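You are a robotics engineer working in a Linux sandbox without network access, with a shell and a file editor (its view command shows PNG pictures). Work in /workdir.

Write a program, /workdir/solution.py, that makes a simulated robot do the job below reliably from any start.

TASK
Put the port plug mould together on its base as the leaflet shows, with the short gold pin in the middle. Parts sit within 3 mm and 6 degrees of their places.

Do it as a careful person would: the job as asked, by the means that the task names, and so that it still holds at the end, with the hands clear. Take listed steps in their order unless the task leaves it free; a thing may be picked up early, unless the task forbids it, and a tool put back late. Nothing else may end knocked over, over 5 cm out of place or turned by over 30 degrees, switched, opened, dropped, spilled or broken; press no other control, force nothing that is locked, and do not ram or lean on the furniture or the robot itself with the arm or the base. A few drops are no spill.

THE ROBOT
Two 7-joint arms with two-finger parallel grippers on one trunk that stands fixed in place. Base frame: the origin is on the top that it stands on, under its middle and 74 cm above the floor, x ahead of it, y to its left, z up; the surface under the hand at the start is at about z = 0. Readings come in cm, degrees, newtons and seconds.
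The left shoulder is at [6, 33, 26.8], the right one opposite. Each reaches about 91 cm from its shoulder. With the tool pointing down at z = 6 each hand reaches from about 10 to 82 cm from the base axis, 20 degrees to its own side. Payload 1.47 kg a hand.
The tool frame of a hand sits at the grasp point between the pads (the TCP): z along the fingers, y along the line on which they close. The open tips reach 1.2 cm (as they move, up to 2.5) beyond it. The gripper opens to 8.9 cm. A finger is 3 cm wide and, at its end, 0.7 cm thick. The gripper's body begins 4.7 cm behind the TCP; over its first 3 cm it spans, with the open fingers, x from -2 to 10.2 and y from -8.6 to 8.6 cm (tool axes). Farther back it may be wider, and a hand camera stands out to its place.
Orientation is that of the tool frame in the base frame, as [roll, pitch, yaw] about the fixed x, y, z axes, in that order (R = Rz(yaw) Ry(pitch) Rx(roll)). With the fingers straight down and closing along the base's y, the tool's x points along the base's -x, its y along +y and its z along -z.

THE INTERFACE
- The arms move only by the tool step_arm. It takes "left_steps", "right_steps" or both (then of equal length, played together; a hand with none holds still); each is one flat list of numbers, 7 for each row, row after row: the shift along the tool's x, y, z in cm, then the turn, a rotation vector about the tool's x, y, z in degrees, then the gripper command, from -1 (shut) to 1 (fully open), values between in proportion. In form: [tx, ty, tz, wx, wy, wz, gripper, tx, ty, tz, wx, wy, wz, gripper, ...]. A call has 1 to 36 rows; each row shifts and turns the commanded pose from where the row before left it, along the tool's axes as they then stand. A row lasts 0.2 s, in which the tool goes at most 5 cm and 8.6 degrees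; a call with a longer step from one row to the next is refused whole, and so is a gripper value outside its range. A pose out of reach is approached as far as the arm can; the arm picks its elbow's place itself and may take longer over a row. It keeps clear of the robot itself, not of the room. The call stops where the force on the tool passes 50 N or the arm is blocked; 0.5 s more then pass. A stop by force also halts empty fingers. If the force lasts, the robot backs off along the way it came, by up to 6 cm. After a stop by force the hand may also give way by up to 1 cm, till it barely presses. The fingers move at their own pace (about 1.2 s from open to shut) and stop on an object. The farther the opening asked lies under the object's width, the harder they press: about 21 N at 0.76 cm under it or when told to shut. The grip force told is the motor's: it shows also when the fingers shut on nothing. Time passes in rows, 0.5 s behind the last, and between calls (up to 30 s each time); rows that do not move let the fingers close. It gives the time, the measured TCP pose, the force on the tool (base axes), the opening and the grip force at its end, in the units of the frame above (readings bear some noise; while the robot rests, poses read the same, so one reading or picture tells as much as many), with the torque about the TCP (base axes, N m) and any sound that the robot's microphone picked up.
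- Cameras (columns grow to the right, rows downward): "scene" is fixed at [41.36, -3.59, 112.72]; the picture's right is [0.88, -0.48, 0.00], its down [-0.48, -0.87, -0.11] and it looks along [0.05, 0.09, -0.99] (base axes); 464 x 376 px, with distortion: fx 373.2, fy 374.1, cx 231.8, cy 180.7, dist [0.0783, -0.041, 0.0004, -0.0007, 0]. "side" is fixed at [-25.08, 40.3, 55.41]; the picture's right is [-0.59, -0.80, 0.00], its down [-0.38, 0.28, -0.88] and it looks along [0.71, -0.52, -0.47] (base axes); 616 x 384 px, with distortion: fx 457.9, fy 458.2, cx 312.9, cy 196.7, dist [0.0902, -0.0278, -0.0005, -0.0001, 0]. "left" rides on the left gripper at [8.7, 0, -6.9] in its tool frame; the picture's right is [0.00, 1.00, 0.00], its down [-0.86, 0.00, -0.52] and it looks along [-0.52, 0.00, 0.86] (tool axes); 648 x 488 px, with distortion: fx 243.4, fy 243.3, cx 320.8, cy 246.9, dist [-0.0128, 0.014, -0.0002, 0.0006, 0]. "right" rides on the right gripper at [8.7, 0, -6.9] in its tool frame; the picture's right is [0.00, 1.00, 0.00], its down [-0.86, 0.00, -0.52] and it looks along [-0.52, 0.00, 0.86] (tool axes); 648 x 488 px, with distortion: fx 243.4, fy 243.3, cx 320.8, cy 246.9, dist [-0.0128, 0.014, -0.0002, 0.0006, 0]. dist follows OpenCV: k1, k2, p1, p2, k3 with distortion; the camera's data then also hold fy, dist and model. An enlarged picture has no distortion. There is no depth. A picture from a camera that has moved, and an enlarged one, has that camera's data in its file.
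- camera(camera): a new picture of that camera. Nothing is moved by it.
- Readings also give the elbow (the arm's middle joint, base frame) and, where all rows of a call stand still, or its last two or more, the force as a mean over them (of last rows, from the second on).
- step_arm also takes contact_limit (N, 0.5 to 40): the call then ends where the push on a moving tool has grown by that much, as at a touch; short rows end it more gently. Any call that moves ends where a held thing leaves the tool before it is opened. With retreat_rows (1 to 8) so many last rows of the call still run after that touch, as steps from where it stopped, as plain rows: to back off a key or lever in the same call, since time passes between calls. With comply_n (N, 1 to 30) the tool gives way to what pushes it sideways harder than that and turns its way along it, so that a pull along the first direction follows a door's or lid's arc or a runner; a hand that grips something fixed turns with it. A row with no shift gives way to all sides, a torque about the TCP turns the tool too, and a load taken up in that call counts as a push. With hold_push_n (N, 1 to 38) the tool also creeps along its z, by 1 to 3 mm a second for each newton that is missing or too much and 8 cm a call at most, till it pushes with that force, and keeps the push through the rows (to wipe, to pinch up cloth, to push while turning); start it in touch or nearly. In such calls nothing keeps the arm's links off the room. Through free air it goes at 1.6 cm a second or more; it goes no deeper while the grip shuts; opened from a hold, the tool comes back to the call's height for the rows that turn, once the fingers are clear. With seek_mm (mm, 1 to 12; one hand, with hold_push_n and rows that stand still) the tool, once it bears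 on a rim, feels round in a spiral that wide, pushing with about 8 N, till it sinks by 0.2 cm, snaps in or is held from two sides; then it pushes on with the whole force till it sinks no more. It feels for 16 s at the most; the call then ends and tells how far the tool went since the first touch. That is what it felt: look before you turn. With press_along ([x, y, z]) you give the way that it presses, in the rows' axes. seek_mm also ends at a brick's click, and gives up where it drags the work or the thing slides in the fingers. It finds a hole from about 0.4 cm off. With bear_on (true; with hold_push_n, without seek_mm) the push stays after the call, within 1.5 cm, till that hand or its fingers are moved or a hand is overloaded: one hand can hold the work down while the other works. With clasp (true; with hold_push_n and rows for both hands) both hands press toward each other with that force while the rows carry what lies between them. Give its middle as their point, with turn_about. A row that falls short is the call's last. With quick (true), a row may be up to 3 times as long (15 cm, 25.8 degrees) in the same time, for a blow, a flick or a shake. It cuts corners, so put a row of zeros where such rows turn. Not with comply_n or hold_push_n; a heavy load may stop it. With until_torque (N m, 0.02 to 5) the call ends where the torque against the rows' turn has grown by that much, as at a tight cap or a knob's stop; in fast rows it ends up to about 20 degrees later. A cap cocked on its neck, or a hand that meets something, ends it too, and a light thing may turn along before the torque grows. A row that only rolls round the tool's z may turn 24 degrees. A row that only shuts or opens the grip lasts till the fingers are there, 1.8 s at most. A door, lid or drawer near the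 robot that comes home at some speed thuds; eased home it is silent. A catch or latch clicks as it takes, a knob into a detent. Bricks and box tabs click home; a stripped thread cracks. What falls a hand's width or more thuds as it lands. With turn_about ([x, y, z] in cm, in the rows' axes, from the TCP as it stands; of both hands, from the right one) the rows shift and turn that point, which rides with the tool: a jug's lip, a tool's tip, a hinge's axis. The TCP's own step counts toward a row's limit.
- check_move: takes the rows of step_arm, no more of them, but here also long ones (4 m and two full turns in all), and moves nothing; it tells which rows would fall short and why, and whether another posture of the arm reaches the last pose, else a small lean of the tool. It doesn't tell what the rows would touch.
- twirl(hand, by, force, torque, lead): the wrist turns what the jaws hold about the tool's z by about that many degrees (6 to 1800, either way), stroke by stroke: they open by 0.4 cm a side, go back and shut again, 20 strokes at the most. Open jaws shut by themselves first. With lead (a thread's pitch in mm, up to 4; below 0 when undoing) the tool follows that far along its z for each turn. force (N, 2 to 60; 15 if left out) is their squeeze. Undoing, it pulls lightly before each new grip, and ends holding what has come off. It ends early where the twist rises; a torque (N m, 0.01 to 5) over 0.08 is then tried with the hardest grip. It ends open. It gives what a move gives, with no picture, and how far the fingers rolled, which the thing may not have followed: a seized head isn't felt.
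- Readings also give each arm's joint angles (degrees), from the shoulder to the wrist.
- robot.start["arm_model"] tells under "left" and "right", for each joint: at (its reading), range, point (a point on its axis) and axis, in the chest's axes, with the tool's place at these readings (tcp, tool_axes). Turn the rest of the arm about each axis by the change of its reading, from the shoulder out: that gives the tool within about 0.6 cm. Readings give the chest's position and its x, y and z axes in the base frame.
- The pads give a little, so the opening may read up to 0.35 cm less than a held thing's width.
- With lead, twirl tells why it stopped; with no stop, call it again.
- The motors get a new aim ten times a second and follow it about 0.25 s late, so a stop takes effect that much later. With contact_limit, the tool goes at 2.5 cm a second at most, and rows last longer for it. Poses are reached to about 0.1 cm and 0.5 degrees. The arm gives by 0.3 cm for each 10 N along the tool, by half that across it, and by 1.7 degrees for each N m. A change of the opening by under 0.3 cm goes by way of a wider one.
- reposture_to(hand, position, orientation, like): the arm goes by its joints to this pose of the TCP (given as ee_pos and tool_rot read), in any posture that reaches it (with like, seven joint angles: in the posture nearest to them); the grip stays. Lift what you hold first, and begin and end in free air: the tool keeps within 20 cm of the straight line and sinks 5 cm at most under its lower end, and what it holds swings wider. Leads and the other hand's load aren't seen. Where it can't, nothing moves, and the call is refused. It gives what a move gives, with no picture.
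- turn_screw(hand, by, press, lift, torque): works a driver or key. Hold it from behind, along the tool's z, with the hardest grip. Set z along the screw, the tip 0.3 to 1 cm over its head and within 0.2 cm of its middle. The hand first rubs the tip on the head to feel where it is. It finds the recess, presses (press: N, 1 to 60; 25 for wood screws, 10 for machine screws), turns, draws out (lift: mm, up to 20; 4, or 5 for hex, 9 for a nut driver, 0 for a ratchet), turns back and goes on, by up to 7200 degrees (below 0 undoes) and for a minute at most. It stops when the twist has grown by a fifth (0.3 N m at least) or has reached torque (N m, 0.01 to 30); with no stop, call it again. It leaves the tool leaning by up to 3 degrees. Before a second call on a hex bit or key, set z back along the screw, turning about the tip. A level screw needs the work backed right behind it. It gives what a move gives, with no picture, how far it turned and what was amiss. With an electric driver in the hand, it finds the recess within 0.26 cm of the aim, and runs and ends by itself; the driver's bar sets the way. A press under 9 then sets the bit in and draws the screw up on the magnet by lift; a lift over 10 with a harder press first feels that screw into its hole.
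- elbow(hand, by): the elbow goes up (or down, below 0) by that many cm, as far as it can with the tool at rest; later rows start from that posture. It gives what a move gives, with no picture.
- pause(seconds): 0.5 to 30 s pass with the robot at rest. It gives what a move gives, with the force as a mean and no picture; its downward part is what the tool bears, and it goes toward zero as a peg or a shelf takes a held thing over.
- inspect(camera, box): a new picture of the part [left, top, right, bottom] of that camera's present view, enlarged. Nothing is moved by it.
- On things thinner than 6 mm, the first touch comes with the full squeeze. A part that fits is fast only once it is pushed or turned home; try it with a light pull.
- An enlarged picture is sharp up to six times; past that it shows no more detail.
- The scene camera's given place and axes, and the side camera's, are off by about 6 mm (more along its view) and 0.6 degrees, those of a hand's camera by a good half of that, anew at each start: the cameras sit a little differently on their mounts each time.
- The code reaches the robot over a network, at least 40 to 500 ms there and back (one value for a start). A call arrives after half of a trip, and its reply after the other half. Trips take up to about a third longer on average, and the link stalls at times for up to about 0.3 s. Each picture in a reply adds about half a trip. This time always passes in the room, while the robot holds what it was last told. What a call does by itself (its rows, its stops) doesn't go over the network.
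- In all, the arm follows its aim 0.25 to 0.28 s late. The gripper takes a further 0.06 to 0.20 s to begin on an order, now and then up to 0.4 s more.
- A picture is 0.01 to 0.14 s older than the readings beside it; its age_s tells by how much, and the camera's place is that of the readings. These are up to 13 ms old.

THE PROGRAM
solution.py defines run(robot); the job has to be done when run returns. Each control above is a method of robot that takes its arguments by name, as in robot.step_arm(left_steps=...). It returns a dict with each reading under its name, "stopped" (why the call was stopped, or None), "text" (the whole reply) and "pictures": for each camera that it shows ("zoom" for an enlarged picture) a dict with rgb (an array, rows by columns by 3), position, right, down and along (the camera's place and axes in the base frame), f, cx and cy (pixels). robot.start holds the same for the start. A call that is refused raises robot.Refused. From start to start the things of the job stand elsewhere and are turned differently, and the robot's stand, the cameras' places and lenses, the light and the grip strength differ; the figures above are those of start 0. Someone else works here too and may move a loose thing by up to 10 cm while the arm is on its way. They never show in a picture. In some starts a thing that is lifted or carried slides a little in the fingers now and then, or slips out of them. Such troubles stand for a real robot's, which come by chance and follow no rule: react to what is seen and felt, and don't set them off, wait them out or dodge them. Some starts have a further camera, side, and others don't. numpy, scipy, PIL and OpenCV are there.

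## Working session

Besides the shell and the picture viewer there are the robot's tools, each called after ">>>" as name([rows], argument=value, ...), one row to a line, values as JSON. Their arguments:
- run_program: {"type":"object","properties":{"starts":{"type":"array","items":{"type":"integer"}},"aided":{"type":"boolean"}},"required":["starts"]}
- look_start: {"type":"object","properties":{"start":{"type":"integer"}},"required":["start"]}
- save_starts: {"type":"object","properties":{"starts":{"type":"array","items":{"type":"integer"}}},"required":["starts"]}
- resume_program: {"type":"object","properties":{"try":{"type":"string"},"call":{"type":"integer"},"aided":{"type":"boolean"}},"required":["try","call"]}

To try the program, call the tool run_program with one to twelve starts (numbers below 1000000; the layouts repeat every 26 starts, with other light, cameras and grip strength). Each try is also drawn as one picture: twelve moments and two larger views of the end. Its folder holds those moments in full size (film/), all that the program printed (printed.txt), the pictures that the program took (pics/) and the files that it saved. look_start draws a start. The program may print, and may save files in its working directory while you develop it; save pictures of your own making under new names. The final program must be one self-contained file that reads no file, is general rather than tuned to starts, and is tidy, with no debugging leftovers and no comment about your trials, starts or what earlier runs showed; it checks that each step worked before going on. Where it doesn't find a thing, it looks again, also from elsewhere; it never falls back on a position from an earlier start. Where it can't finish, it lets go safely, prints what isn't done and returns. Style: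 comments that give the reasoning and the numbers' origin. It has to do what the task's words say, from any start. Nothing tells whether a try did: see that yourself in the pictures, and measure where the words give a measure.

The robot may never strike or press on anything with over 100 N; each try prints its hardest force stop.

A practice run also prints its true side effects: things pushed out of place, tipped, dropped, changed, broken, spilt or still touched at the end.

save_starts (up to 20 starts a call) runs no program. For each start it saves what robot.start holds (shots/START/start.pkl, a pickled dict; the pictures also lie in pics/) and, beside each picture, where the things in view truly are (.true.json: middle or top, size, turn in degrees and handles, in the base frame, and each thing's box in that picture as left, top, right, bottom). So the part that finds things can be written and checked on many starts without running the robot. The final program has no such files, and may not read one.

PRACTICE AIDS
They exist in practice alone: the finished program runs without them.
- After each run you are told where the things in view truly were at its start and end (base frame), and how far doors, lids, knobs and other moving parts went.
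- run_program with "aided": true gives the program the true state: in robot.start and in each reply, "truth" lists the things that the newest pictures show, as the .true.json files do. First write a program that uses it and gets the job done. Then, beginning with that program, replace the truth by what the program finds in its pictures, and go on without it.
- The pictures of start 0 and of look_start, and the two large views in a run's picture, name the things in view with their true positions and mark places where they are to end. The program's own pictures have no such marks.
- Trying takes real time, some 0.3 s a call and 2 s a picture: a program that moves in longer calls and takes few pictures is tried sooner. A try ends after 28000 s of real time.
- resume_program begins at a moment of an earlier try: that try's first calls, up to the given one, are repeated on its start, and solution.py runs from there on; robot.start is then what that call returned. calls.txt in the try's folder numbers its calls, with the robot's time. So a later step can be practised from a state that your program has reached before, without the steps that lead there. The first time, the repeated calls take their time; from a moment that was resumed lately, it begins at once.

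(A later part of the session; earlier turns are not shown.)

```bash
cd /workdir; cat src/40_plan.py src/50_rig.py
```

```text
# ---------------------------------------------------------------------------
# Planning: ways for one arm that keep clear of the room, the robot and the parts
# ---------------------------------------------------------------------------

DOWN = turn("y", 180)
CARRY_HEIGHT = 14.5     # loads and finger tips travel 3 cm over the pillars
TIP_CLEARANCE = 0.18    # between the finger tips and what a part rests on: the arm's error in height


class Space:
    """What one arm must keep clear of. Its gaps are what is left over the margins, in cm."""

    def __init__(self, chain, table, room, other_arm, things):
        self.chain, self.to_table = chain, inverse(table)
        self.room, self.other_arm = room, other_arm
        self.mould = Thing(Shape([(-10, 10, -5, 5, 0, 13)]), table)
        self.tall = [thing for thing in things if moved(thing.pose, thing.shape.corners())[:, 2].max() > 5]
        self.loose = np.vstack([moved(thing.pose, thing.shape.skin()) for thing in things])
        # The margins stand for what is not known of the places: of the mast, the leaflet and the other arm.
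        balls = [np.insert(moved(thing.pose, thing.shape.skin()), 3, 0.5 if thing.shape is MAST else 1.2, axis=1)
                 for thing in room]
        balls += [MAST.balls + (0, 0, 0, 1.2), other_arm[0].shape.balls + (0, 0, 0, 3)]
        balls.append(np.insert(moved(other_arm[1].pose, other_arm[1].shape.corners()), 3, 5, axis=1))
        self.balls = np.vstack(balls)

    def _walls(self, points):
        local = moved(self.to_table, points)
        return np.minimum(TABLE_HIGH[1] - local[..., 1], local[..., 0] - TABLE_LOW[0])

    def arm_gaps(self, postures, hand):
        link, radii = self.chain.link_of, self.chain.radii
        centres = self.chain.balls(postures)
        moving = centres[:, link >= 2]
        gaps = [self._walls(moving) - 1.5, moving[..., 2] - 6, self.mould.distance(moving) - 1.5]
        gaps += [thing.distance(moving) - 1.5 for thing in self.room + self.tall]
        gaps += [thing.distance(moving) - 3 for thing in self.other_arm]
        gaps = (np.min(gaps, 0) - radii[link >= 2]).min(1)
        # The wrist and the hand against the same arm's foot and shoulder.
        near, far = link <= 2, link >= 5
        apart = length(centres[:, near, None] - centres[:, None, far]) - radii[near, None] - radii[far]
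        tools = self.chain.tools(postures)
        to_hand = hand.distance((centres[:, link <= 3] - tools[:, None, :3, 3]) @ tools[:, :3, :3]) - radii[link <= 3]
        return np.min([gaps, apart.min((1, 2)) - 1, to_hand.min(1) - 1.5], 0)

    def hand_gaps(self, tools, hand, margin):
        """The margin is the one to keep from the parts. Gaps over 2 cm all read 2."""
        corners = hand.corners()
        placed = corners @ tools[:, :3, :3].transpose(0, 2, 1) + tools[:, None, :3, 3]
        gaps = np.minimum(self._walls(placed).min(1) - 1.5, 2)
        # The tips may come close to the table, so it only counts once they would touch.
        gaps[placed[..., 2].min(1) < 0.1] = -1
        balls = np.vstack([self.balls, np.insert(self.loose, 3, margin, axis=1)])
        reach = balls[:, 3:] + 2
        within = ((balls[:, :3] > placed.min((0, 1)) - reach) & (balls[:, :3] < placed.max((0, 1)) + reach)).all(1)
        balls, reach = balls[within], reach[within]
        for i, tool in enumerate(tools):
            local = (balls[:, :3] - tool[:3, 3]) @ tool[:3, :3]
            close = ((local > corners.min(0) - reach) & (local < corners.max(0) + reach)).all(1)
            if close.any():
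                gaps[i] = min(gaps[i], (hand.distance(local[close]) - balls[close, 3]).min())
        return gaps

    def allowed(self, postures):
        """Which postures are well away from those that the controller has turned down."""
        return (np.abs(postures[:, None] - self.chain.refused).max(2) > 6).all(1)

    def route(self, start, goal, hand, chance):
        """Postures to pass, with straight joint moves between them; None if there is no way."""
        ends = np.array([start, goal])
        # An end that is already inside a margin only asks that the way gets no worse than that.
        arm_floor = min(0, self.arm_gaps(ends, hand).min() - 0.2)
        hand_floor = min(0, self.hand_gaps(self.chain.tools(ends), hand, 2).min() - 0.2)
        lowest = min(CARRY_HEIGHT - 1, self._lowest(ends, hand).min() - 0.5)

        def free(postures):
            good = (self._lowest(postures, hand) > lowest) & (self.arm_gaps(postures, hand) > arm_floor)
            good &= self.allowed(postures) | (np.abs(postures - start).max(1) < 12)
            if good.any():
                good[good] = self.hand_gaps(self.chain.tools(postures[good]), hand, 2) > hand_floor
            return good

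        def advance(a, b):
            """How far a straight move from a gets toward b."""
            way = np.linspace(a, b, 3 + int(np.abs((b - a) * JOINT_SWEEP).sum() / 3))
            for at in range(1, len(way), 12):
                good = free(way[at:at + 12])
                if not good.all():
                    return way[max(at + good.argmin() - 2, 0)], False
            return b, True

        # Grow a tree from each end, by turns toward a random posture and toward each other, till they meet.
        trees, low, high = ([[start]], [[goal]]), self.chain.range[:, 0] + 12, self.chain.range[:, 1] - 12
        mine = [start]
        for count in range(300):
            other = min(trees[1 - count % 2], key=lambda way: length((way[-1] - mine[-1]) * JOINT_SWEEP))
            end, met = advance(other[-1], mine[-1])
            if met:
                way = other + mine[::-1] if count % 2 else mine + other[::-1]
                break
            trees[1 - count % 2].append(other + [end])
            spread = chance.normal(size=7) * JOINT_SPREAD * chance.uniform(0.3, 1 + count / 100)
            via = np.clip(start + chance.random() * (goal - start) + spread, low, high)
            near = min(trees[1 - count % 2], key=lambda way: length((way[-1] - via) * JOINT_SWEEP))
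            mine = near + [advance(near[-1], via)[0]]
            trees[1 - count % 2].append(mine)
        else:
            return None
        # Leave out every posture that the way can do without.
        route, at = [], 0
        while at < len(way) - 1:
            at = next(i for i in range(len(way) - 1, at, -1) if i == at + 1 or advance(way[at], way[i])[1])
            route.append(way[at])
        return route

    def _lowest(self, postures, hand):
        tools = self.chain.tools(postures)
        return (tools[:, 2, :3] @ hand.corners().T).min(1) + tools[:, 2, 3]

    def postures(self, tools, hand, now, chance=None):
        """Postures that reach the tool poses, as (cost, which pose, posture), the best first.

        They are plain elbow-up ones; with chance, any that random guesses lead to.
        """
        if not len(tools):
            return []
        if chance is None:
            which = np.tile(np.arange(len(tools)), 7)
            guesses = self.chain.guesses(tools[which], np.repeat((0, 20, -20, 45, -45, 75, -75), len(tools)))
        else:
            which = np.arange(400) % len(tools)
            guesses = self.chain.guesses(tools[which], 0) + chance.normal(size=(400, 7)) * (35, 25, 50, 20, 80, 40, 60)
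        found, good = self.chain.solve(tools[which], guesses, swivel=chance is not None)
        # The arm is straight at 23 degrees of its fourth joint, and the wrist at 0 of its sixth.
        good &= self.allowed(found) & (found[:, 3] > 36) & (np.abs(found[:, 5]) > 12) & (np.abs(found[:, ::2]).max(1) < 155)
        if not good.any():
            return []
        found, which = found[good], which[good]
        gaps = self.arm_gaps(found, hand)
        costs = (np.abs(found[:, 2]) / 40 + np.abs(found[:, 4]) / 120 + np.maximum(np.abs(found[:, 6]) - 100, 0) / 25
                 + np.maximum(55 - found[:, 3], 0) / 10 + np.maximum(found[:, 3] - 155, 0) / 10
                 + np.maximum(3 - gaps, 0) + np.abs((found - now) * JOINT_SWEEP).sum(1) / 150)
        return [(costs[i], which[i], found[i]) for i in np.argsort(costs) if gaps[i] > 0]

    def follow(self, posture, tools, hand):
        """The posture after the tool has passed these poses, or None if the arm can't or would touch."""
        way = [posture]
        for tool in tools:
            found, good = self.chain.solve(tool[None], [way[-1]])
            if not good[0] or found[0, 3] < 33:
                return None
            way.append(found[0])
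        way = np.array(way)
        return way[-1] if self.arm_gaps(way, hand).min() > 0 and self.allowed(way).all() else None


# Roughly how far each joint swings the hand, in cm for a degree; and how widely to try it for a way round.
JOINT_SWEEP = np.array([1.0, 1.0, 0.7, 0.8, 0.4, 0.4, 0.2])
JOINT_SPREAD = np.array([20, 20, 25, 25, 20, 20, 30])


class Hold:
    """A part's pose in the tool frame, and its width between the pads."""

    def __init__(self, kind, pose, width):
        self.kind, self.pose, self.width = kind, pose, width

    def tool(self, pose):
        """Where the tool is when the part is at that pose."""
        return pose @ inverse(self.pose)

    def laden(self, hand):
        """The hand's shape with a box round the part."""
        corners = moved(self.pose, self.kind.shape.corners())
        return Shape(np.vstack([hand.boxes, [np.column_stack([corners.min(0), corners.max(0)])]]))


def pad_points(tool, width):
    return moved(tool, grid(spaced(-1.6, 1.6, 0.1), [0], finger_tips(width) - spaced(0, 4, 0.1)))


def standing_hold(kind, tilt, width, yaw=0):
    """A hold on a standing part, evenly about its middle. The hand leans by tilt, its camera upward."""
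    tool = turn("z", yaw) @ DOWN @ turn("y", tilt)
    pad = pad_points(tool, width)
    # A leaning pad touches with a corner only, so it goes deeper where the part allows.
    deepest = max(kind.height - kind.bite - abs(tilt) / 45 * (kind is not INSERT), TIP_CLEARANCE)
    rise = deepest - pad[:, 2].min()
    touching = pad[pad[:, 2] + rise <= kind.height]
    return Hold(kind, inverse(shift(*-touching[:, :2].mean(0), rise) @ tool), width)


def corner_hold(kind, tilt):
    """A hold with the pads' upper corners, which keeps the hand farthest from what stands behind the part."""
    tool = DOWN @ turn("y", tilt)
    # The pads' ends cross the part's axis at this height, 0.6 cm or more from their corners.
    crossing = kind.height - kind.bite * math.cos(math.radians(tilt)) ** 2
    along = min(2.6, (crossing - TIP_CLEARANCE) / math.sin(math.radians(abs(tilt))))
    point = moved(tool, (math.copysign(along - 1.6, tilt), 0, finger_tips(kind.width)))
    return Hold(kind, inverse(shift(*-point) @ shift(z=crossing) @ tool), kind.width)


def pressing_hold(kind, tilt):
    """The finger tips set on a flat part's top, 3.2 cm apart: that suits the ring as well as the plates."""
    tool = DOWN @ turn("y", tilt)
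    point = moved(tool, (-1.6 * np.sign(tilt), 0, finger_tips(3.2)))
    spot = Kind("spot", Shape(rods=[(0, 0, 0.1, 0, kind.height)]), ())
    return Hold(spot, inverse(shift(*-point) @ shift(z=kind.height) @ tool), 3.2)


def lying_hold(kind, tilt):
    """A hold on the top end of a lying part, with the hand leaning toward that end; None if it is too slight.

    Leaning by over 30 degrees, the hand can stand the part up, so the pads must then stay over its foot.
    """
    lying, tool = kind.rests[1], turn("z", 180 * (tilt < 0)) @ DOWN @ turn("y", tilt)
    tool = shift(z=TIP_CLEARANCE - pad_points(tool, kind.width)[:, 2].min()) @ tool
    for along in np.arange(-3, 8, 0.05):
        pad = pad_points(inverse(lying) @ shift(along) @ tool, kind.width)
        # The part's x points down, so these points cover its axis.
        bite = kind.height - pad[pad[:, 0] > 0, 2].min(initial=99)
        if bite <= kind.bite and (abs(tilt) <= 30 or pad[:, 2].min() > TIP_CLEARANCE):
            return Hold(kind, inverse(shift(along) @ tool) @ lying, kind.width) if bite > 0.5 else None
    return None


def holds(part):
    """The ways to hold a part as it rests, in groups from the surest to the least sure."""
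    kind = part.kind
    if not part.upright:
        return [[hold] for hold in (lying_hold(kind, tilt) for tilt in (60, 66, 54, -36, 0, 25, -20)) if hold]
    # The spacer block is also narrow enough along the mould's long way.
    ways = [(kind.width, 0)] + [(2.6, 90), (2.6, 270)] * (kind is SPACER)
    groups = [[standing_hold(kind, tilt, *way) for tilt in tilts for way in ways]
              for tilts in ((0,), (15, -15), (30, -30), (45,), (60,))]
    return groups + [[corner_hold(kind, tilt) for tilt in (-22, -32, 37)]] * kind.round


class Visit:
    """A checked way for a hand to a part's pose: to the posture, straight to the knee, then plumb down.

    high and knee are shifts from where the way ends; at the knee the finger tips are just over the part.
    """

    def __init__(self, cost, hand, pose, hold, opening, posture, high, knee):
        self.cost, self.hand, self.pose, self.hold, self.opening = cost, hand, pose, hold, opening
        self.posture, self.high, self.knee = posture, high, knee


def best_visit(space, hand, now, poses, hold, margin=0.25, plays=(0.75, 0.45), chance=None, plumb=False):
    """The best of the part's poses at which this hand can take it up or set it down, or None.

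    plays are the gaps to try between each open pad and the part.
    """
    best = None
    poses, tools = np.array(poses), np.array([hold.tool(pose) for pose in poses])
    within = length(tools[:, :3, 3] - WRIST * tools[:, :3, 2] - space.chain.shoulder) < WRIST_REACH
    if not within.any():
        return None
    poses, tools = poses[within], tools[within]
    shut = space.hand_gaps(tools, gripper(hold.width), margin)
    for play in plays:
        opening = min(hold.width + 2 * play, FULL_OPENING)
        shape = gripper(opening)
        gaps = np.minimum(shut, space.hand_gaps(tools, shape, margin))
        free = np.flatnonzero(gaps > 0)
        options = [(cost + 2 * max(1 - gaps[free[i]], 0) + 4 * (plays[0] - play), free[i], posture)
                   for cost, i, posture in space.postures(tools[free], shape, now, chance)]
        for cost, i, posture in sorted(options, key=lambda option: option[0])[:20]:
            if best and cost > best.cost:
                break
            for knee, high in ways_up(tools[i], hold, space.mould.pose[:2, 3])[:1 if plumb else None]:
                line = np.array([shift(*offset) @ tools[i] for offset in (knee / 2, *np.linspace(knee, high, 13))])
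                # Straight up, a part stays within its own outline; on a slant it needs checking.
                swept = hold.laden(shape) if high[:2].any() else shape
                top = space.follow(posture, line[1::4], shape)
                if top is not None and space.hand_gaps(line, swept, margin).min() > 0:
                    best = Visit(cost, hand, poses[i], hold, opening, top, high, knee)
                    break
    return best


def ways_up(tool, hold, middle):
    """Knees and ends of ways up to carrying height: plumb, or slanting toward the table's middle or the wrist."""
    heights = moved(tool @ hold.pose, hold.kind.shape.corners())[:, 2]
    tips = moved(tool, gripper(hold.width).corners())[:, 2].min()
    knee = np.array([0, 0, heights.max() + 1 - tips])
    rise = max(CARRY_HEIGHT - min(tips, heights.min()), 5)
    inward, back = middle - tool[:2, 3], -tool[:2, 2]
    slants = [np.zeros(2)]
    if length(back) > 0.1:
        slants += [back * 0.6, back * 1.3]
    if length(inward) > 20:
        slants += [turn("z", aside)[:2, :2] @ inward / length(inward) * share
                   for aside, share in ((0, 0.3), (0, 0.8), (0, 1.6), (35, 1.2), (-35, 1.2))]
    return [(knee, np.append(slant * (rise - knee[2]), rise)) for slant in slants]


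# ---------------------------------------------------------------------------
# The robot's controls, in terms of poses
# ---------------------------------------------------------------------------

class Setback(Exception):
    """A step didn't work out; the job takes a fresh look and tries it again."""


class Stuck(Exception):
    """There is nothing more to try."""


class Rig:
    def __init__(self, robot):
        self.robot, self.now = robot, robot.start
        self.chains = {hand: Chain(robot.start, hand) for hand in HANDS}
        self.aims = {hand: self.tool(hand) for hand in HANDS}
        self.samples = dict.fromkeys(HANDS, 1)    # how many readings the aim is known from
        self.openings = dict.fromkeys(HANDS, FULL_OPENING)
        self.screens = [Thing(MAST)]    # fixed things that stand in the cameras' way
        self.mounts = {camera: np.eye(4) for camera in robot.start["pictures"]}
        self.first = {camera: View(picture, np.eye(4), self._blockers(camera))
                      for camera, picture in robot.start["pictures"].items()}
        self.lenses = {hand: inverse(self.tool(hand)) @ self.first[hand].told for hand in HANDS}

    def tool(self, hand):
        return frame(Rotation.from_euler("xyz", self.now[hand + "_tool_rot"], degrees=True).as_matrix(),
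                     self.now[hand + "_ee_pos"])

    def posture(self, hand):
        return np.array(self.now[hand + "_joint angles"], float)

    def width(self, hand):
        return float(np.clip(self.now[hand + "_gripper_width"], 0, FULL_OPENING))

    def body(self, hand, shape=gripper):
        """The arm and its hand as things."""
        chain = self.chains[hand]
        balls = np.column_stack([chain.balls(self.posture(hand)[None])[0], chain.radii])
        return [Thing(Shape(balls=balls)), Thing(shape(self.width(hand)), self.tool(hand))]

    def _blockers(self, camera):
        return self.screens + [thing for hand in HANDS
                               for thing in self.body(hand, fingers_and_nose if hand == camera else gripper)]

    def look(self, camera, points=None):
        """A new picture: the whole view, or one enlarged round these points (None if they are out of sight)."""
        first = self.first[camera]
        if points is None:
            picture = self.robot.camera(camera=camera)["pictures"][camera]
        else:
            pose = (self.tool(camera) @ self.lenses[camera] if camera in HANDS else first.told) @ self.mounts[camera]
            local = moved(inverse(pose), points)
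            pixels = first.f * local[:, :2] / np.maximum(local[:, 2:], 1) + first.centre
            if not ((local[:, 2] > 1) & (pixels > 0).all(1) & (pixels < first.size).all(1)).any():
                return None
            low, high = np.clip([pixels.min(0), pixels.max(0)], 0, first.size)
            # Pictures are sharp up to six times.
            size = first.size * np.clip(((high - low + 12) / first.size).max(), 1 / 6, 0.98)
            corner = np.clip((low + high - size) / 2, 0, first.size - size)
            box = [int(n) for n in (*corner, *(corner + size))]
            picture = self.robot.inspect(camera=camera, box=box)["pictures"]["zoom"]
        view = View(picture, self.mounts[camera], self._blockers(camera), first.wood[:2])
        if camera in HANDS:
            # The arm settles by some 0.5 mm after a call; the picture's own data have its present place.
            view.tool = view.told @ inverse(self.lenses[camera])
        return view

    def look_at(self, camera, *things, border=1.0):
        corners = np.vstack([moved(thing.pose, thing.shape.corners()) for thing in things])
        return self.look(camera, (corners[:, None] + grid([-border, border], [-border, border], [0])).reshape(-1, 3))

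    def felt(self, hand):
        """The force on the resting hand, as a mean over half a second."""
        self.now = self.robot.pause(seconds=0.5)
        return np.array(self.now[hand + "_force"], float)

    def rows(self, hand, poses, **options):
        """Takes the aim through these poses, one to a row. Gives why the arm stopped, or None."""
        command = 2 * self.openings[hand] / FULL_OPENING - 1
        for at in range(0, len(poses), 36):
            way, numbers = [self.aims[hand], *poses[at:at + 36]], []
            for before, after in zip(way, way[1:]):
                step = inverse(before) @ after
                numbers += [*step[:3, 3], *twist(step), command]
            self.now = self.robot.step_arm(**{hand + "_steps": [float(n) for n in numbers]}, **options)
            tool, stop = self.tool(hand), self.now["stopped"]
            short = length(way[-1][:3, 3] - tool[:3, 3]) > 0.6
            if "on the row's line" in self.now["text"]:
                # After a touch the aim stays on the way, as far along as the tool got.
                fine = [a + (b - a) * share for a, b in zip(way, way[1:]) for share in np.linspace(0, 1, 21)]
                nearest = min(fine, key=lambda pose: length(pose[:3, 3] - tool[:3, 3]))
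                self.aims[hand] = frame(Rotation.from_matrix(nearest[:3, :3]).as_matrix(), nearest[:3, 3])
            elif stop or short or set(options) - {"contact_limit"}:
                self.aims[hand], self.samples[hand] = tool, 0
            else:
                self.aims[hand] = way[-1]
            if stop or short:
                return stop or "the hand fell short"
        return None

    def line(self, hand, goal, pace=2.5, **options):
        """Moves straight to the goal, at about pace cm a row; a fast move sets off and ends gently."""
        start = self.aims[hand]
        way = np.append(goal[:3, 3] - start[:3, 3], np.radians(twist(goal @ inverse(start))))
        count = math.ceil(max(length(way[:3]) / pace, math.degrees(length(way[3:])) / 6, 1))
        steps = [0.3, 0.6] + [1] * (count - 1) + [0.6, 0.3] if count > 1 and pace > 1 else [1] * count
        shares = np.cumsum(steps) / np.sum(steps)
        return self.rows(hand, [nudged(start, way * share, start[:3, 3]) for share in shares], **options)

    def sample(self, hand):
        """Learns from the free hand's pose where its aim is.

        The joints go in steps, which put the hand some 0.5 mm off its aim at random; so one reading counts only in part.
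        """
        self.samples[hand] = min(self.samples[hand] + 1, 5)
        tool, aim = self.tool(hand), self.aims[hand]
        error = np.append((tool - aim)[:3, 3], np.radians(twist(tool @ inverse(aim))))
        self.aims[hand] = nudged(aim, error / self.samples[hand], aim[:3, 3])

    def open(self, hand, opening):
        """Opens or shuts the fingers; a row that does only that lasts till they are there."""
        self.openings[hand] = min(opening, FULL_OPENING)
        self.rows(hand, [self.aims[hand]])

    def swing(self, hand, goal):
        """A straight joint move, cut into pieces that reposture_to takes as they are."""
        chain, start = self.chains[hand], self.posture(hand)
        for count in range(1, 9):
            places = chain.tools(np.linspace(start, goal, 8 * count + 1))[:, :3, 3]
            pieces = [places[8 * i:8 * i + 9] for i in range(count)]
            # It picks another way if the tool would stray 20 cm from the line or sink 5 cm under its lower end.
            if all(length(piece - np.linspace(piece[0], piece[-1], 9)).max() < 12
                   and piece[:, 2].min() > piece[::8, 2].min() - 3 for piece in pieces):
                break
        for posture in np.linspace(start, goal, count + 1)[1:]:
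            tool = chain.tools(posture[None])[0]
            try:
                self.now = self.robot.reposture_to(
                    hand=hand, position=tool[:3, 3].tolist(), like=posture.tolist(),
                    orientation=Rotation.from_matrix(tool[:3, :3]).as_euler("xyz", degrees=True).tolist())
            except self.robot.Refused as refusal:
                chain.refuse((posture + self.posture(hand)) / 2, posture)
                return str(refusal)
            if self.now["stopped"]:
                self.aims[hand], self.samples[hand] = self.tool(hand), 0
                return self.now["stopped"]
            self.aims[hand], self.samples[hand] = tool, 3
        return None
```

```bash
cd /workdir; cat src/60_scene.py src/65_choose.py
```

```text
# ---------------------------------------------------------------------------
# Knowing where everything is, and getting about in it
# ---------------------------------------------------------------------------

# Upper arm upright, hand high and turned a little inward: clear of the wall and of the other arm's work.
PARKED = np.array([15.0, 0, 0, 55, 0, 115, 0])
# The most telling colours and the largest things first, so that their likes aren't taken for smaller ones.
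LOOSE_KINDS = (RACK, CAVITY, COVER, RETAINER, CORE, EJECTOR, SPACER, RING, BUSH, INSERT, SPRING)
PINS = (GOLD_PIN, STEEL_PIN)


class Scene:
    def __init__(self, robot):
        self.rig = Rig(robot)
        self.chance = np.random.default_rng(0)
        self.base = Part(BASE, None)
        self.room = []
        self.loose, self.placed = [], []
        self.hand = None                 # the one at work; the other is parked
        self.held = self.hold = None     # the part in it, and how it sits there
        self.bases = {}                  # the base's pose as each hand sees it
        self.last_seen = {}              # where each kind of part last went missing
        self.fallen = set()              # the kinds of which a part may be lying on its side

    @property
    def table(self):
        """The base's pose, with y toward the wall."""
        return self.base.pose

    def things(self, *but):
        return [thing for thing in [self.base] + self.placed + self.loose if thing not in but]

    def forget(self, *parts):
        self.loose = [part for part in self.loose if part not in parts]

    def rebase(self, pose):
        """Takes a new measure of the base; what has been placed on it goes along."""
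        change = pose @ inverse(self.table)
        for part in [self.base] + self.placed:
            part.pose = change @ part.pose

    # -- getting about ------------------------------------------------------

    def space(self, hand, *but, other_parked=False):
        other = HANDS[hand == "left"]
        body = self.rig.body(other)
        if other_parked:
            chain = self.rig.chains[other]
            body = [Thing(Shape(balls=np.column_stack([chain.balls(PARKED[None])[0], chain.radii]))),
                    Thing(gripper(FULL_OPENING), chain.tools(PARKED[None])[0])]
        return Space(self.rig.chains[hand], self.table, self.room, body, self.things(*but))

    def travel(self, hand, posture):
        """Takes the arm to a posture by a checked way, with the other arm parked."""
        if posture is not PARKED:
            self.park(HANDS[hand == "left"])
            self.hand = hand
        shape = gripper(self.rig.width(hand))
        if self.held and hand == self.hand:
            shape = self.hold.laden(shape)
        route = self.space(hand).route(self.rig.posture(hand), posture, shape, self.chance)
        if route is None:
            self.rig.chains[hand].refuse(posture)
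            raise Setback(f"no way for the {hand} arm")
        for via in route:
            stop = self.rig.swing(hand, via)
            if stop:
                raise Setback(stop)

    def park(self, hand):
        if length(self.rig.tool(hand)[:3, 3] - self.rig.chains[hand].tools(PARKED[None])[0, :3, 3]) > 3:
            self.travel(hand, PARKED)

    def aim_camera(self, hand, point, distance, stances):
        """Brings the hand's camera to look at the point, from the best of the stances (heading, tilt).

        At heading 0 the camera is on the hand's far side. Gives whether one of them could be reached.
        """
        rig = self.rig
        away = point - rig.chains[hand].shoulder
        tools = []
        for heading, tilt in stances:
            tool = turn("z", math.degrees(math.atan2(away[1], away[0])) + 180 + heading) @ DOWN @ turn("y", tilt)
            lens = tool @ rig.lenses[hand]
            tools.append(shift(*(point - distance * lens[:3, 2] - lens[:3, 3])) @ tool)
        tools, shape = np.array(tools), gripper(rig.width(hand))
        space = self.space(hand, other_parked=True)
        tools = tools[space.hand_gaps(tools, shape, 2) > 0]
        options = space.postures(tools, shape, rig.posture(hand))
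        try:
            if options:
                self.travel(hand, options[0][2])
        except Setback:
            return False
        return bool(options)

    # -- the fixed things ---------------------------------------------------

    def find_room(self):
        """Finds the base and the leaflet; the wall and the table's edges follow from them."""
        rig = self.rig
        views = rig.first
        for attempt in range(3):
            found = [(settle(BASE, pose, view), camera) for camera, view in views.items()
                     for pose in spots(BASE, np.eye(4), view, (10, -50), (90, 50), 3)]
            # The hand cameras are nearer and better placed than the fixed ones, so they come first.
            found = [(f.share + (camera in HANDS), f.pose) for f, camera in found if f.share > 0.6 and f.count > 180]
            base = max(found, key=lambda f: f[0])[1] if found else None
            leaflet = None if base is None else find_leaflet(base, [views[c] for c in views if c != "side"])
            if leaflet is not None:
                self.base.pose = base if (inverse(base) @ leaflet)[1, 3] > 0 else base @ turn("z", 180)
                self.room = [Thing(LEAFLET, leaflet @ LEAFLET_STANCE), Thing(LEAFLET_FOOT, leaflet), Thing(MAST)]
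                rig.screens = self.room
                return
            # Nothing is known of the room yet, but straight up is free, and gives a wider view.
            for hand in HANDS:
                rig.line(hand, shift(z=6) @ rig.aims[hand])
            views = {camera: rig.look(camera) for camera in views}
        raise Setback("the base and the leaflet are not to be seen")

    def calibrate(self, hand):
        """Finds how the hand's camera really sits, from the base seen from all round.

        Turning the hand shows the camera's offset; leaning it and changing the distance show its tilt.
        """
        rig, views = self.rig, []
        self.park(HANDS[hand == "left"])
        rig.open(hand, FULL_OPENING)
        base = Thing(BASE.shape, self.base.resting())
        for heading, tilt, distance in ((-110, 0, 27), (-55, -25, 36), (0, 0, 25), (0, 20, 38), (55, -25, 26), (110, 0, 34)):
            stances = [(heading + change, tilt) for change in (0, -20, 20)]
            if self.aim_camera(hand, moved(self.table, (0, 0, 4)), distance, stances):
                views.append(rig.look_at(hand, base))
        for reach in (1.0, 0.2):
            found = fit(base, views, freedom(xy=1, z=0.05, yaw=2), self.loose + self.placed, reach, mount=rig.mounts[hand])
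            base.pose = found.pose
        if len(views) < 3 or found.share < 0.55:
            rig.mounts[hand][:] = np.eye(4)
            raise Setback(f"the {hand} camera could not be calibrated")
        self.bases[hand] = base.pose
        self.rebase(base.pose)

    # -- the loose things ---------------------------------------------------

    def missing(self):
        """The kinds of which some part is not accounted for."""
        known = [part.kind for part in self.loose + self.placed + [self.held] if part]
        wanted = [RACK] + [step.kind for step in STEPS]
        return [kind for kind in LOOSE_KINDS + PINS if known.count(kind) < wanted.count(kind)]

    def on_table(self, place):
        local = moved(inverse(self.table), place)[..., :2]
        return (local > TABLE_LOW).all(-1) & (local < TABLE_HIGH).all(-1)

    def overlaps(self, part, depth=0.4):
        middle = (0, 0, part.kind.height / 2)
        points = moved(part.pose, np.vstack([part.shape.skin(), middle]))
        return any(thing.distance(points).min() < -depth for thing in self.things(part) + self.room)

    def bears_out(self, part, found, view):
        """Whether the view shows the part there. True fits have 0.7 and more of their edges, false ones under 0.5."""
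        return found.share > 0.6 and found.count > 20 and colour_share(part, view, self.things(part)) > 0.35

    def spot_parts(self, camera, wide=None):
        """Looks for the missing parts from where the camera is: the whole view first, then each likely spot closely."""
        if self.missing():
            wide = wide or self.rig.look(camera)
        for kind in self.missing():
            # Pins stand in the rack only.
            for rest in kind.rests[kind in PINS:1 + (kind in self.fallen)]:
                self.spot_kind(camera, wide, kind, rest)
        self.spot_pins(camera)

    def spot_kind(self, camera, wide, kind, rest):
        corners = moved(self.table, grid(*zip(TABLE_LOW, TABLE_HIGH), [0]))[:, :2]
        for rough in spots(kind, rest, wide, corners.min(0), corners.max(0), 12):
            middle = np.append(Part(kind, rough).middle[:2], 0.3)
            if kind not in self.missing():
                return
            if not self.on_table(middle) or any(t.distance(middle[None])[0] < 0.3 for t in self.things() + self.room):
                continue
            view = self.rig.look_at(camera, Thing(kind.shape, rough), border=3)
            if view is not None:
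                # A small patch of colour tells little of a part's heading.
                swing = 15 if kind.radius > 4 else 180 if kind.round else 90
                found = settle(kind, rough, view, self.things(), swing=swing)
                part = Part(kind, found.pose)
                if self.bears_out(part, found, view) and not self.overlaps(part):
                    self.loose.append(part)

    def spot_pins(self, camera):
        rack = next((part for part in self.loose if part.kind is RACK), None)
        if rack is None or not set(PINS) & set(self.missing()) or not self.refit(camera, rack):
            return
        for x, y in RACK_HOLES:
            pose = rack.pose @ shift(x, y, RACK_FLOOR)
            if any(length(part.pose[:3, 3] - pose[:3, 3]) < 1 for part in self.loose):
                continue
            view = self.rig.look_at(camera, Thing(STEEL_PIN.shape, pose))
            for kind in PINS:
                if view is not None and kind in self.missing():
                    found = settle(kind, pose, view, self.things(), radius=0.4)
                    part = Part(kind, found.pose, RACK_FLOOR)
                    if self.bears_out(part, found, view):
                        self.loose.append(part)
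                        break

    def refit(self, camera, part):
        """Looks closely at a loose part. Gives whether it is there, or None if it is hidden; if gone, it is forgotten."""
        others = self.things(part)
        view = self.rig.look_at(camera, part)
        if view is None or len(outline(part, view, others)[0]) <= 20:
            return None
        found = settle(part.kind, part.resting(), view, others, radius=0.8, swing=3)
        if found.share > 0.55:
            part.pose = found.pose
            return True
        self.last_seen[part.kind] = part.middle
        self.forget(part, *[pin for pin in self.loose if part.kind is RACK and pin.foot == RACK_FLOOR])
        return False

    def check_round(self, hand, place):
        """Makes sure that the parts round a place are still where they were; one may have been moved by 10 cm."""
        wide = self.rig.look(hand)
        for part in list(self.loose):
            others = self.things(part)
            if part.distance(place[None])[0] < 20 and len(outline(part, wide, others)[0]) > 20:
                found = fit(part, [wide], freedom(xy=0.2, yaw=1), others)
                if not self.bears_out(Part(part.kind, found.pose), found, wide):
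                    self.refit(hand, part)
        known = len(self.loose)
        self.spot_parts(hand, wide)
        for part in self.loose[known:]:
            if part.distance(place[None])[0] < 15:
                raise Setback(f"the {part.kind.name} has turned up in a new place")

    def survey(self, kind=None):
        """Looks over the table, from one place after another, till every part is found, or one of this kind.

        The search for one kind begins where it went missing, and goes round a second time from nearer by.
        """
        # Over the table's middle and its ends, then round the mast, which hides much.
        stations = [*moved(self.table, [(0, 5, 0), (30, 0, 0), (-30, 0, 0), (40, 20, 0), (-40, 20, 0), (40, -20, 0),
                                        (-40, -20, 0)]), *np.array([(8, 0, 0), (0, 12, 0), (0, -12, 0)])]
        rounds = [(48, (-25, -10)), (34, (10, 25))][:2 if kind else 1]
        plan = list(itertools.product(rounds, stations))
        if kind in self.last_seen:
            place = self.last_seen[kind] * (1, 1, 0)
            plan = [(way, place) for way in rounds[::-1]] + sorted(plan, key=lambda p: (-p[0][0], length(p[1] - place)))
        for (distance, tilts), point in plan:
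            if any(part.kind is kind for part in self.loose) or not self.missing():
                return
            stances = list(itertools.product(range(-120, 121, 30), tilts))
            if any(self.aim_camera(hand, point, distance, stances) for hand in sorted(HANDS, key=lambda h: h != self.hand)):
                self.spot_parts(self.hand)


# ---------------------------------------------------------------------------
# Choosing how to get a part to its seat
# ---------------------------------------------------------------------------

class Move:
    """What to do next with a part. After the visit up it is seated, or set down by the visit down, or drawn along a way."""

    def __init__(self, part, up, down=None, way=None, cost=0.0):
        self.part, self.up, self.down, self.way, self.cost = part, up, down, way, cost


class Planner(Scene):
    def visit(self, hand, part, poses, hold, **options):
        space = self.space(hand, part, other_parked=True)
        return best_visit(space, hand, self.rig.posture(hand), poses, hold, **options)

    def seat_visit(self, hand, step, hold):
        """The way to set a part on its seat from that hold, or None."""
        # Only the bush and the ring stand clear of pins and pillars; all else is held from the long sides.
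        yaws = range(0, 360, 30 if step.kind in (BUSH, RING) else 180)
        seats = [self.table @ flat(step.x, 0, yaw, step.foot) for yaw in yaws]
        return self.visit(hand, None, seats, hold, margin=0.05, plays=(0.4,), plumb=True)

    def free_places(self, hand, part):
        """A few new places for the part, well apart, with room for the fingers, and handy for this arm."""
        room = max(part.kind.radius, part.kind.height / 2) + 3
        spans = [np.arange(low + room + 5, high - room - 5, 2) for low, high in zip(TABLE_LOW, TABLE_HIGH)]
        places = moved(self.table, grid(*spans, [0.2]))
        feet = [Thing(Shape(rods=[(*chain.shoulder[:2], 12, 0, 30)])) for chain in self.rig.chains.values()]
        gaps = np.min([thing.distance(places) for thing in self.things(part)]
                      + [thing.distance(places) - 4 for thing in self.room + feet], 0) - room
        # The arm is most at ease about 48 cm from its shoulder; the nearer the base, the shorter the carry.
        costs = (np.abs(length(places[:, :2] - self.rig.chains[hand].shoulder[:2]) - 48)
                 + 0.3 * length(places - self.table[:3, 3]) - 2 * np.minimum(gaps, 4))
        chosen = [part.middle[:2]]
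        for place in places[gaps > 0][np.argsort(costs[gaps > 0]), :2]:
            if len(chosen) <= 5 and length(place - chosen).min() > 10:
                chosen.append(place)
        return chosen[1:]

    def table_visit(self, hand, step, part, hold, moves=1):
        """The way to set the part down from that hold, where so many more moves can seat it; or None."""
        rest = part.kind.rests[moves - 1]
        # A part that is to lie must also point the right way, so its headings are tried in turn.
        headings = np.arange(0, 360, 20).reshape(1 if moves == 1 else 9, -1)
        for place, yaws in itertools.product(self.free_places(hand, part), headings):
            visit = self.visit(hand, part, [flat(*place, yaw) @ rest for yaw in yaws], hold)
            if visit and self.plan(step, part, moves, visit.pose):
                return visit
        return None

    def plan(self, step, part, moves, pose=None, chance=None):
        """The first of so many moves that end with the part on its seat, or None.

        pose is where an earlier move would leave the part; with chance, any posture may take it up.
        """
        resting = part if pose is None else Part(part.kind, pose)
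        for rank, group in enumerate(holds(resting)):
            options = []
            for hold, hand in itertools.product(group, HANDS):
                up = self.visit(hand, part, resting.twins(), hold, chance=chance)
                down = up and (self.seat_visit(hand, step, hold) if moves == 1
                               else self.table_visit(hand, step, part, hold, moves - 1))
                if down:
                    # A change of hands takes a little longer.
                    cost = 3 * rank + up.cost + down.cost + (hand != self.hand)
                    options.append(Move(part, up, down if moves > 1 else None, cost=cost))
            if options:
                return min(options, key=lambda move: move.cost)
        return None

    def drag_ways(self, step, part):
        """A few free shifts along the table after which the part can be taken up."""
        pose, ways = part.resting(), []
        inward = math.degrees(math.atan2(*(self.table - pose)[1::-1, 3]))
        skin, others = moved(pose, part.shape.skin()), self.things(part) + self.room
        for distance, aside in itertools.product((6, 10, 14, 19), (0, 25, -25, 50, -50, 75, -75, 100, -100)):
            way = moved(turn("z", inward + aside), (distance, 0, 0))
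            swept = np.vstack([skin + way * share for share in spaced(0, 1, 1 / distance)])
            gaps = np.min([thing.distance(swept) for thing in others], 0)
            # The way must keep 0.6 cm from all else, or as much as the part has now.
            if len(ways) < 5 and gaps.min() > min(0.6, gaps[:len(skin)].min() - 0.1) and self.on_table(swept).all():
                # One cm short must do as well, since the part lags a little.
                if any(self.plan(step, part, moves, shift(*way * (1 - 1 / distance)) @ pose) for moves in (1, 2)):
                    ways.append(way)
        return ways

    def plan_drag(self, step, part, chance):
        """A move that draws a flat part, by pressing on its top, to where it can be taken up; or None."""
        ways = self.drag_ways(step, part) if len(part.kind.rests) == 1 else []
        # The tips may press anywhere along a plate, the nearer its middle the better.
        end = max(part.shape.corners()[:, 0].max() - 2.5, 0)
        for along, tilt, hand in itertools.product(dict.fromkeys((0, end, -end)), (0, 25, -25, 45, 60), HANDS):
            hold, space = pressing_hold(part.kind, tilt), self.space(hand, part, other_parked=True)
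            poses, shape = [part.resting() @ flat(along, 0, yaw) for yaw in range(0, 360, 15)], gripper(hold.width)
            while poses and ways:
                visit = best_visit(space, hand, self.rig.posture(hand), poses, hold, plays=(0,), chance=chance)
                if visit is None:
                    break
                tool = hold.tool(visit.pose)
                low = space.follow(visit.posture, [shift(*visit.knee) @ tool, tool], shape)
                for way in ways if low is not None else ():
                    line = np.array([shift(*(way * share)) @ tool for share in spaced(0, 1, 0.1)])
                    if space.hand_gaps(line, shape, 0.25).min() > 0 and space.follow(low, line[2::2], shape) is not None:
                        return Move(part, visit, way=way)
                poses = [pose for pose in poses if not np.array_equal(pose, visit.pose)]
        return None

    def best_move(self, step, parts, chance):
        """The fewest moves come first; a lying part may need a third, to be turned round before it is stood up."""
        for moves in (1, 2, 3):
            options = [self.plan(step, part, moves, chance=chance) for part in parts if moves < 3 or not part.upright]
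            if any(options):
                return min(filter(None, options), key=lambda move: move.cost)
        return next(filter(None, (self.plan_drag(step, part, chance) for part in parts)), None)

    def choose(self, step):
        """The next move toward this step: with one of its parts, or else with a neighbour that is in the way."""
        parts = [part for part in self.loose if part.kind is step.kind]
        near = sorted(((min(other.distance(part.middle[None])[0] for part in parts), i, other)
                       for i, other in enumerate(self.loose) if other.kind not in (step.kind, RACK, *PINS)))
        for chance in (None, self.chance):
            move = self.best_move(step, parts, chance)
            for gap, _, other in near[:3]:
                if move is None and gap < 18:
                    self.forget(other)
                    helps = self.best_move(step, parts, chance)
                    self.loose.append(other)
                    move = helps and self.plan(next(later for later in STEPS if later.kind is other.kind), other, 2)
            if move:
                return move
        raise Setback(f"no way to take up the {step.kind.name}")
```

```bash
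cd /workdir; cat src/70_hands.py src/80_job.py
```

```text
# ---------------------------------------------------------------------------
# Handling: taking a part up, setting it down, drawing it along, and seating it
# ---------------------------------------------------------------------------

TOUCH = 4                # N: well over the force readings' noise of about 1 N
# Where to try a part that has landed on a rim: the bores leave 0.5 mm all round, and the aim is good to about 1 mm.
TAPS = [np.zeros(2)] + [moved(turn("z", 137.5 * n), (0.065 * math.sqrt(n), 0, 0))[:2] for n in range(1, 9)]


class Handler(Planner):
    def __init__(self, robot):
        super().__init__(robot)
        self.below = None    # while the hand is down on a visit: that visit, and the tool pose at its end

    def move(self, goal):
        """A move through what should be free air, which ends at a touch."""
        stop = self.rig.line(self.hand, goal, contact_limit=TOUCH)
        if stop:
            raise Setback(stop)
        self.rig.sample(self.hand)

    def back_out(self):
        """Leaves a visit by the way that was checked for it."""
        if self.below:
            (visit, end), self.below = self.below, None
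            rig, hand = self.rig, self.hand
            rise = end[2, 3] + visit.knee[2] - rig.aims[hand][2, 3]
            stop = rise > 0.1 and rig.line(hand, shift(z=rise) @ rig.aims[hand], pace=0.5)
            if not stop and rise > -0.5 and length(rig.aims[hand][:2, 3] - end[:2, 3]) > 1:
                stop = rig.line(hand, shift(*visit.knee) @ end)
            stop = stop or rig.line(hand, shift(*visit.high) @ end)
            if stop:
                self.below = visit, end
                raise Setback(stop)

    def come_down(self, part, visit):
        """Brings the open hand to the knee over a loose part, looking again on the way. Gives the tool pose below."""
        rig, hand = self.rig, visit.hand
        # The visit's pose may be one of the part's twins, or a spot on its top.
        twin = inverse(part.resting()) @ visit.pose
        self.park(HANDS[hand == "left"])
        rig.open(hand, visit.opening)
        self.travel(hand, visit.posture)
        self.check_round(hand, part.middle)
        for at_knee in (False, True):
            if part not in self.loose or self.refit(hand, part) is False:
                raise Setback(f"the {part.kind.name} is not where it was")
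            self.below = visit, visit.hold.tool(part.pose @ twin)
            if not at_knee:
                self.move(shift(*visit.knee) @ self.below[1])
        return self.below[1]

    def take(self, part, visit):
        rig, hand = self.rig, visit.hand
        end = self.come_down(part, visit)
        self.move(end)
        self.forget(part)
        part.pose = end @ visit.hold.pose
        view = rig.look_at(hand, part)
        found = fit(part, [view], freedom(xy=0.1, yaw=0.5), self.things())
        self.held, self.hold = part, Hold(part.kind, inverse(view.tool) @ found.pose, visit.hold.width)
        # The pads bring the part to their middle.
        self.hold.pose[1, 3] = 0
        rig.open(hand, 0)
        log('gripped', part.kind.name, rig.width(hand), rig.now[hand + '_gripper_force'], self.hold.pose[:3,3]-visit.hold.pose[:3,3])
        self.check_grip()
        self.below = visit, rig.aims[hand]
        self.back_out()
        self.see_held()

    def check_grip(self):
        if self.held and abs(self.rig.width(self.hand) - self.hold.width) > 0.4:
            raise Setback(f"the {self.held.kind.name} is not in the fingers")

    def see_held(self, *more):
        """Measures how the part sits in the fingers, in a picture that also shows the other things."""
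        self.check_grip()
        part, hold = self.held, self.hold
        part.pose = self.rig.tool(self.hand) @ hold.pose
        view = self.rig.look_at(self.hand, part, *more)
        part.pose = view.tool @ hold.pose
        # It most likely sits as it did. If it has slid, it did so in the pads' plane.
        still, slid = (np.array(loose) for loose in ((0.03, 0.03, 0.01, 0.002, 0.002, 0.003), (0.3, 0.05, 0.3, 0.005, 0.1, 0.01)))
        found = fit(part, [view], still, self.things(), about=view.tool)
        starts = [(0, 0, 0)] + list(grid((-0.5, 0, 0.5), (0, 0.45, 0.9), (-7, 0, 7)) if found.share < 0.6 else ())
        pads = view.tool @ shift(z=finger_tips(hold.width) - part.kind.bite / 2)
        others = [fit(Thing(part.shape, pads @ shift(x, 0, z) @ turn("y", angle) @ inverse(pads) @ part.pose),
                      [view], slid, self.things(), about=pads) for x, z, angle in starts]
        best = max(others, key=lambda other: other.share)
        found = best if best.share > max(found.share + 0.1, 0.5) else found
        log('hold', (inverse(view.tool) @ found.pose - hold.pose)[:3, 3], twist(inverse(view.tool) @ found.pose @ inverse(hold.pose)), f'{found.share:.2f}', 'SLID' if found is best else '')
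        part.pose, hold.pose = found.pose, inverse(view.tool) @ found.pose
        return view

    def let_go(self, opening):
        self.held.pose = self.rig.tool(self.hand) @ self.hold.pose
        self.last_seen[self.held.kind] = self.held.middle
        self.held = None
        self.rig.open(self.hand, opening)
        self.below = self.below[0], self.rig.tool(self.hand)
        self.back_out()

    def set_down(self, visit):
        """Sets the held part on the table."""
        rig, hand, part = self.rig, self.hand, self.held
        self.travel(hand, visit.posture)
        self.see_held()
        self.check_round(hand, visit.pose[:3, 3])
        self.below = visit, self.hold.tool(visit.pose)
        self.move(shift(*visit.knee) @ self.below[1])
        self.see_held()
        self.move(shift(z=0.5) @ self.hold.tool(visit.pose))
        # The table takes the part's weight first, so a light push shows that it is down.
        rig.line(hand, shift(z=-1) @ rig.aims[hand], pace=0.15, contact_limit=TOUCH)
        self.check_grip()
        self.let_go(visit.opening)
        part.foot = 0.0
        self.loose.append(part)
        if self.refit(hand, part) is False:
            self.fallen.add(part.kind)

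    def drag(self, part, visit, way):
        """Presses on a flat part and draws it along. The finger tips hold much better than the table, at 0.35."""
        rig, hand = self.rig, visit.hand
        end = self.come_down(part, visit)
        self.move(shift(z=0.3) @ end)
        rig.line(hand, shift(z=-1.2) @ rig.aims[hand], pace=0.15, contact_limit=TOUCH)
        start, down = rig.tool(hand), (-rig.aims[hand][2, :3]).tolist()
        rig.line(hand, shift(*way) @ rig.aims[hand], pace=0.4, hold_push_n=7, press_along=down)
        part.pose = shift(*(rig.tool(hand) - start)[:2, 3]) @ part.pose
        self.back_out()
        if self.refit(hand, part) is False:
            self.spot_parts(hand)

    def host_of(self, step):
        return next(part for part in [self.base] + self.placed if part.kind is step.host)

    def see_mould(self, view, host):
        """Measures the base and the host in this view. Each arm's readings have their own bias of about 1 mm."""
        for thing in dict.fromkeys((self.base, host)):
            others = self.things(thing) + [self.held] * bool(self.held)
            found = fit(thing, [view], freedom(xy=0.1, z=0.03, yaw=0.3), others)
            if found.share > 0.6 and found.count > 20:
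                if thing is self.base:
                    self.bases[self.hand] = found.pose
                    self.rebase(found.pose)
                thing.pose = found.pose

    def seat(self, step, visit):
        """Lines the held part up over its seat in three looks, each from nearer by, and sets it there."""
        hand, host = self.hand, self.host_of(step)
        yaw, planned = yaw_of(inverse(self.table) @ visit.pose), self.hold.pose
        self.travel(hand, visit.posture)
        for rise, shown in ((2.0, self.base), (0.8, host), (0.3, host)):
            self.see_mould(self.see_held(shown), host)
            if length(inverse(planned)[:3, 3] - inverse(self.hold.pose)[:3, 3]) > 0.25:
                raise Setback(f"the {step.kind.name} has slid, so the fingers' way must be checked again")
            seat = moved(host.pose, (step.x, 0, step.foot - host.foot))
            self.below = visit, self.hold.tool(flat(*seat[:2], yaw_of(host.pose) + yaw, seat[2]))
            self.move(shift(z=step.entry - step.foot + rise) @ self.below[1])
        self.push_home(step, self.below[1])
        self.let_go(visit.opening)

    def push_home(self, step, end):
        """Lowers the part till it bears on its seat. Where it catches, it is lifted a little and tried again."""
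        rig, hand, part = self.rig, self.hand, self.held
        tare, depth = rig.felt(hand), step.entry - step.foot
        centre, taps, left = end, itertools.cycle(TAPS), depth
        aim = centre
        for attempt in range(14):
            # Near the entry it may meet a rim, so the push is light; farther in it only rubs.
            low = max(depth - 0.5, -0.25) if left > depth - 0.3 else -0.25
            stop = rig.line(hand, shift(z=low) @ aim, pace=0.2 if left > depth - 0.3 else 0.5, contact_limit=7 if left > depth - 0.3 else 12)
            self.check_grip()
            tool = rig.tool(hand)
            left = (tool - end)[2, 3]
            push = (rig.felt(hand) - tare)
            log('lowered', part.kind.name, _p(inverse(self.table) @ rig.tool(hand) @ self.hold.pose), 'off', (tool-end)[:2,3], f'left {left:.2f} of {depth:.1f}', bool(stop), push)
            if left < 0.17:
                return
            push = push[:2]
            if length(push) > 1.5:
                # A taper or a bore pushes it toward the middle.
                centre = aim = shift(*((tool - end)[:2, 3] + 0.04 * push / length(push))) @ end
            elif left <= depth - 0.3:
                centre = shift(*(tool - end)[:2, 3]) @ end
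                aim = shift(*0.5 * next(taps)) @ centre if stop else centre
            else:
                aim = shift(*next(taps)) @ centre
            if stop or left > depth - 0.3:
                log('CAUGHT')
                if attempt % 4 == 3:
                    self.see_held()
                rig.line(hand, shift(z=left + 0.3) @ aim)
        raise Setback(f"the {part.kind.name} doesn't go home")

    def check_seat(self, step):
        """Whether the hand's camera shows the part on its seat; if so, it counts as placed."""
        host = self.host_of(step)
        view = self.rig.look_at(self.hand, host)
        if view is None:
            return False
        self.see_mould(view, host)
        part = Part(step.kind, host.pose @ shift(step.x, 0, step.foot - host.foot), step.foot)
        found = fit(part, [view], freedom(xy=0.1, z=0.03 * step.kind.radius, yaw=0 if step.kind.round else 1), self.things())
        log('seated', part.kind.name, (inverse(part.pose) @ found.pose)[:3, 3], found.share, found.count, colour_share(Part(part.kind, found.pose), view, self.things()))
        if found.share < 0.55 or length(found.pose[:3, 3] - part.pose[:3, 3]) > 0.25:
            return False
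        part.pose = found.pose
        self.placed.append(part)
        return True


# ---------------------------------------------------------------------------
# The job
# ---------------------------------------------------------------------------

class Job(Handler):
    def __init__(self, robot):
        super().__init__(robot)
        self.near_seat = False    # whether a part has left the fingers where it may have come onto its seat
        self.tries = 0            # to seat the part from its present hold
        self.searches = 0

    def prepare(self):
        self.find_room()
        # The arm farther from the wall has more room, so it comes last and stays for the survey.
        for hand in sorted(HANDS, key=lambda hand: -moved(inverse(self.table), self.rig.chains[hand].shoulder)[1]):
            self.calibrate(hand)
        self.survey()

    def advance(self, step):
        """Does the next thing toward this step. Gives whether the step is done."""
        if self.held:
            self.rebase(self.bases[self.hand])
            visit = self.held.kind is step.kind and self.tries < 3 and self.seat_visit(self.hand, step, self.hold)
            if not visit:
                self.put_away()
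                return False
            self.tries += 1
            self.seat(step, visit)
            self.near_seat = True
        if self.near_seat:
            self.near_seat = False
            return self.seek_on_mould(step)
        self.survey(step.kind)
        if not any(part.kind is step.kind for part in self.loose):
            self.searches += 1
            raise (Setback if self.searches % 2 else Stuck)(f"the {step.kind.name} is not to be found")
        move, self.tries = self.choose(step), 0
        log('=== MOVE', move.part.kind.name, move.up.hand, _p(move.part.pose), 'tool', _p(move.up.hold.tool(move.up.pose)), 'drag' if move.way is not None else 'put' if move.down else 'seat')
        if move.way is not None:
            self.drag(move.part, move.up, move.way)
        else:
            self.take(move.part, move.up)
            if move.down:
                self.set_down(self.visit(self.hand, None, [move.down.pose], self.hold) or move.down)
        return False

    def put_away(self):
        """Sets the held part down, to be taken afresh."""
        step = next(step for step in STEPS if step.kind is self.held.kind)
        for moves in range(1, len(self.held.kind.rests) + 1):
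            visit = self.table_visit(self.hand, step, self.held, self.hold, moves)
            if visit:
                return self.set_down(visit)
        raise Setback(f"no place to set the {self.held.kind.name} down")

    def seek_on_mould(self, step):
        """Whether the part is on its seat, as seen from where the hand is or else from both long sides."""
        if self.check_seat(step):
            return True
        seat = moved(self.table, (step.x, 0, step.foot))
        for headings in (range(-120, 0, 30), range(30, 121, 30)):
            if self.aim_camera(self.hand, seat, 25, [(heading, 0) for heading in headings]) and self.check_seat(step):
                return True
        self.fallen.add(step.kind)
        return False

    def recover(self):
        """After a setback: takes note of a part that has left the fingers, and gets the hand clear."""
        self.rig.felt(self.hand)
        try:
            self.check_grip()
        except Setback:
            part, self.held = self.held, None
            place = self.rig.tool(self.hand)[:3, 3]
            self.last_seen[part.kind] = place
            self.fallen.add(part.kind)
            self.near_seat = length(place[:2] - self.table[:2, 3]) < 10
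            # Shut fingers might still catch on it.
            self.rig.open(self.hand, self.below[0].opening if self.below else FULL_OPENING)
        self.back_out()

    def do(self, step):
        """A step takes two to six actions; the rest of the rounds are for setbacks."""
        reason = "it takes too many moves"
        for _ in range(16):
            try:
                if self.advance(step):
                    return
            except Setback as setback:
                reason = setback
                log('SETBACK', setback); print('setback', step.kind.name, str(setback)[:100])
                for _ in range(2):
                    with contextlib.suppress(Setback):
                        self.recover()
                        break
        raise Setback(reason)

    def finish(self):
        """Leaves the hands empty and clear."""
        for action in (self.recover, lambda: self.held and self.put_away(), *[functools.partial(self.park, hand) for hand in HANDS]):
            with contextlib.suppress(Setback):
                action()


def run(robot):
    job = Job(robot)
    try:
        job.prepare()
        for step in STEPS:
            job.do(step)
    except (Setback, Stuck) as setback:
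        print(f"Stopped: {setback}. Not fitted: {', '.join(step.kind.name for step in STEPS[len(job.placed):])}.")
    else:
        print("The mould is put together.")
    if job.hand:
        job.finish()
```

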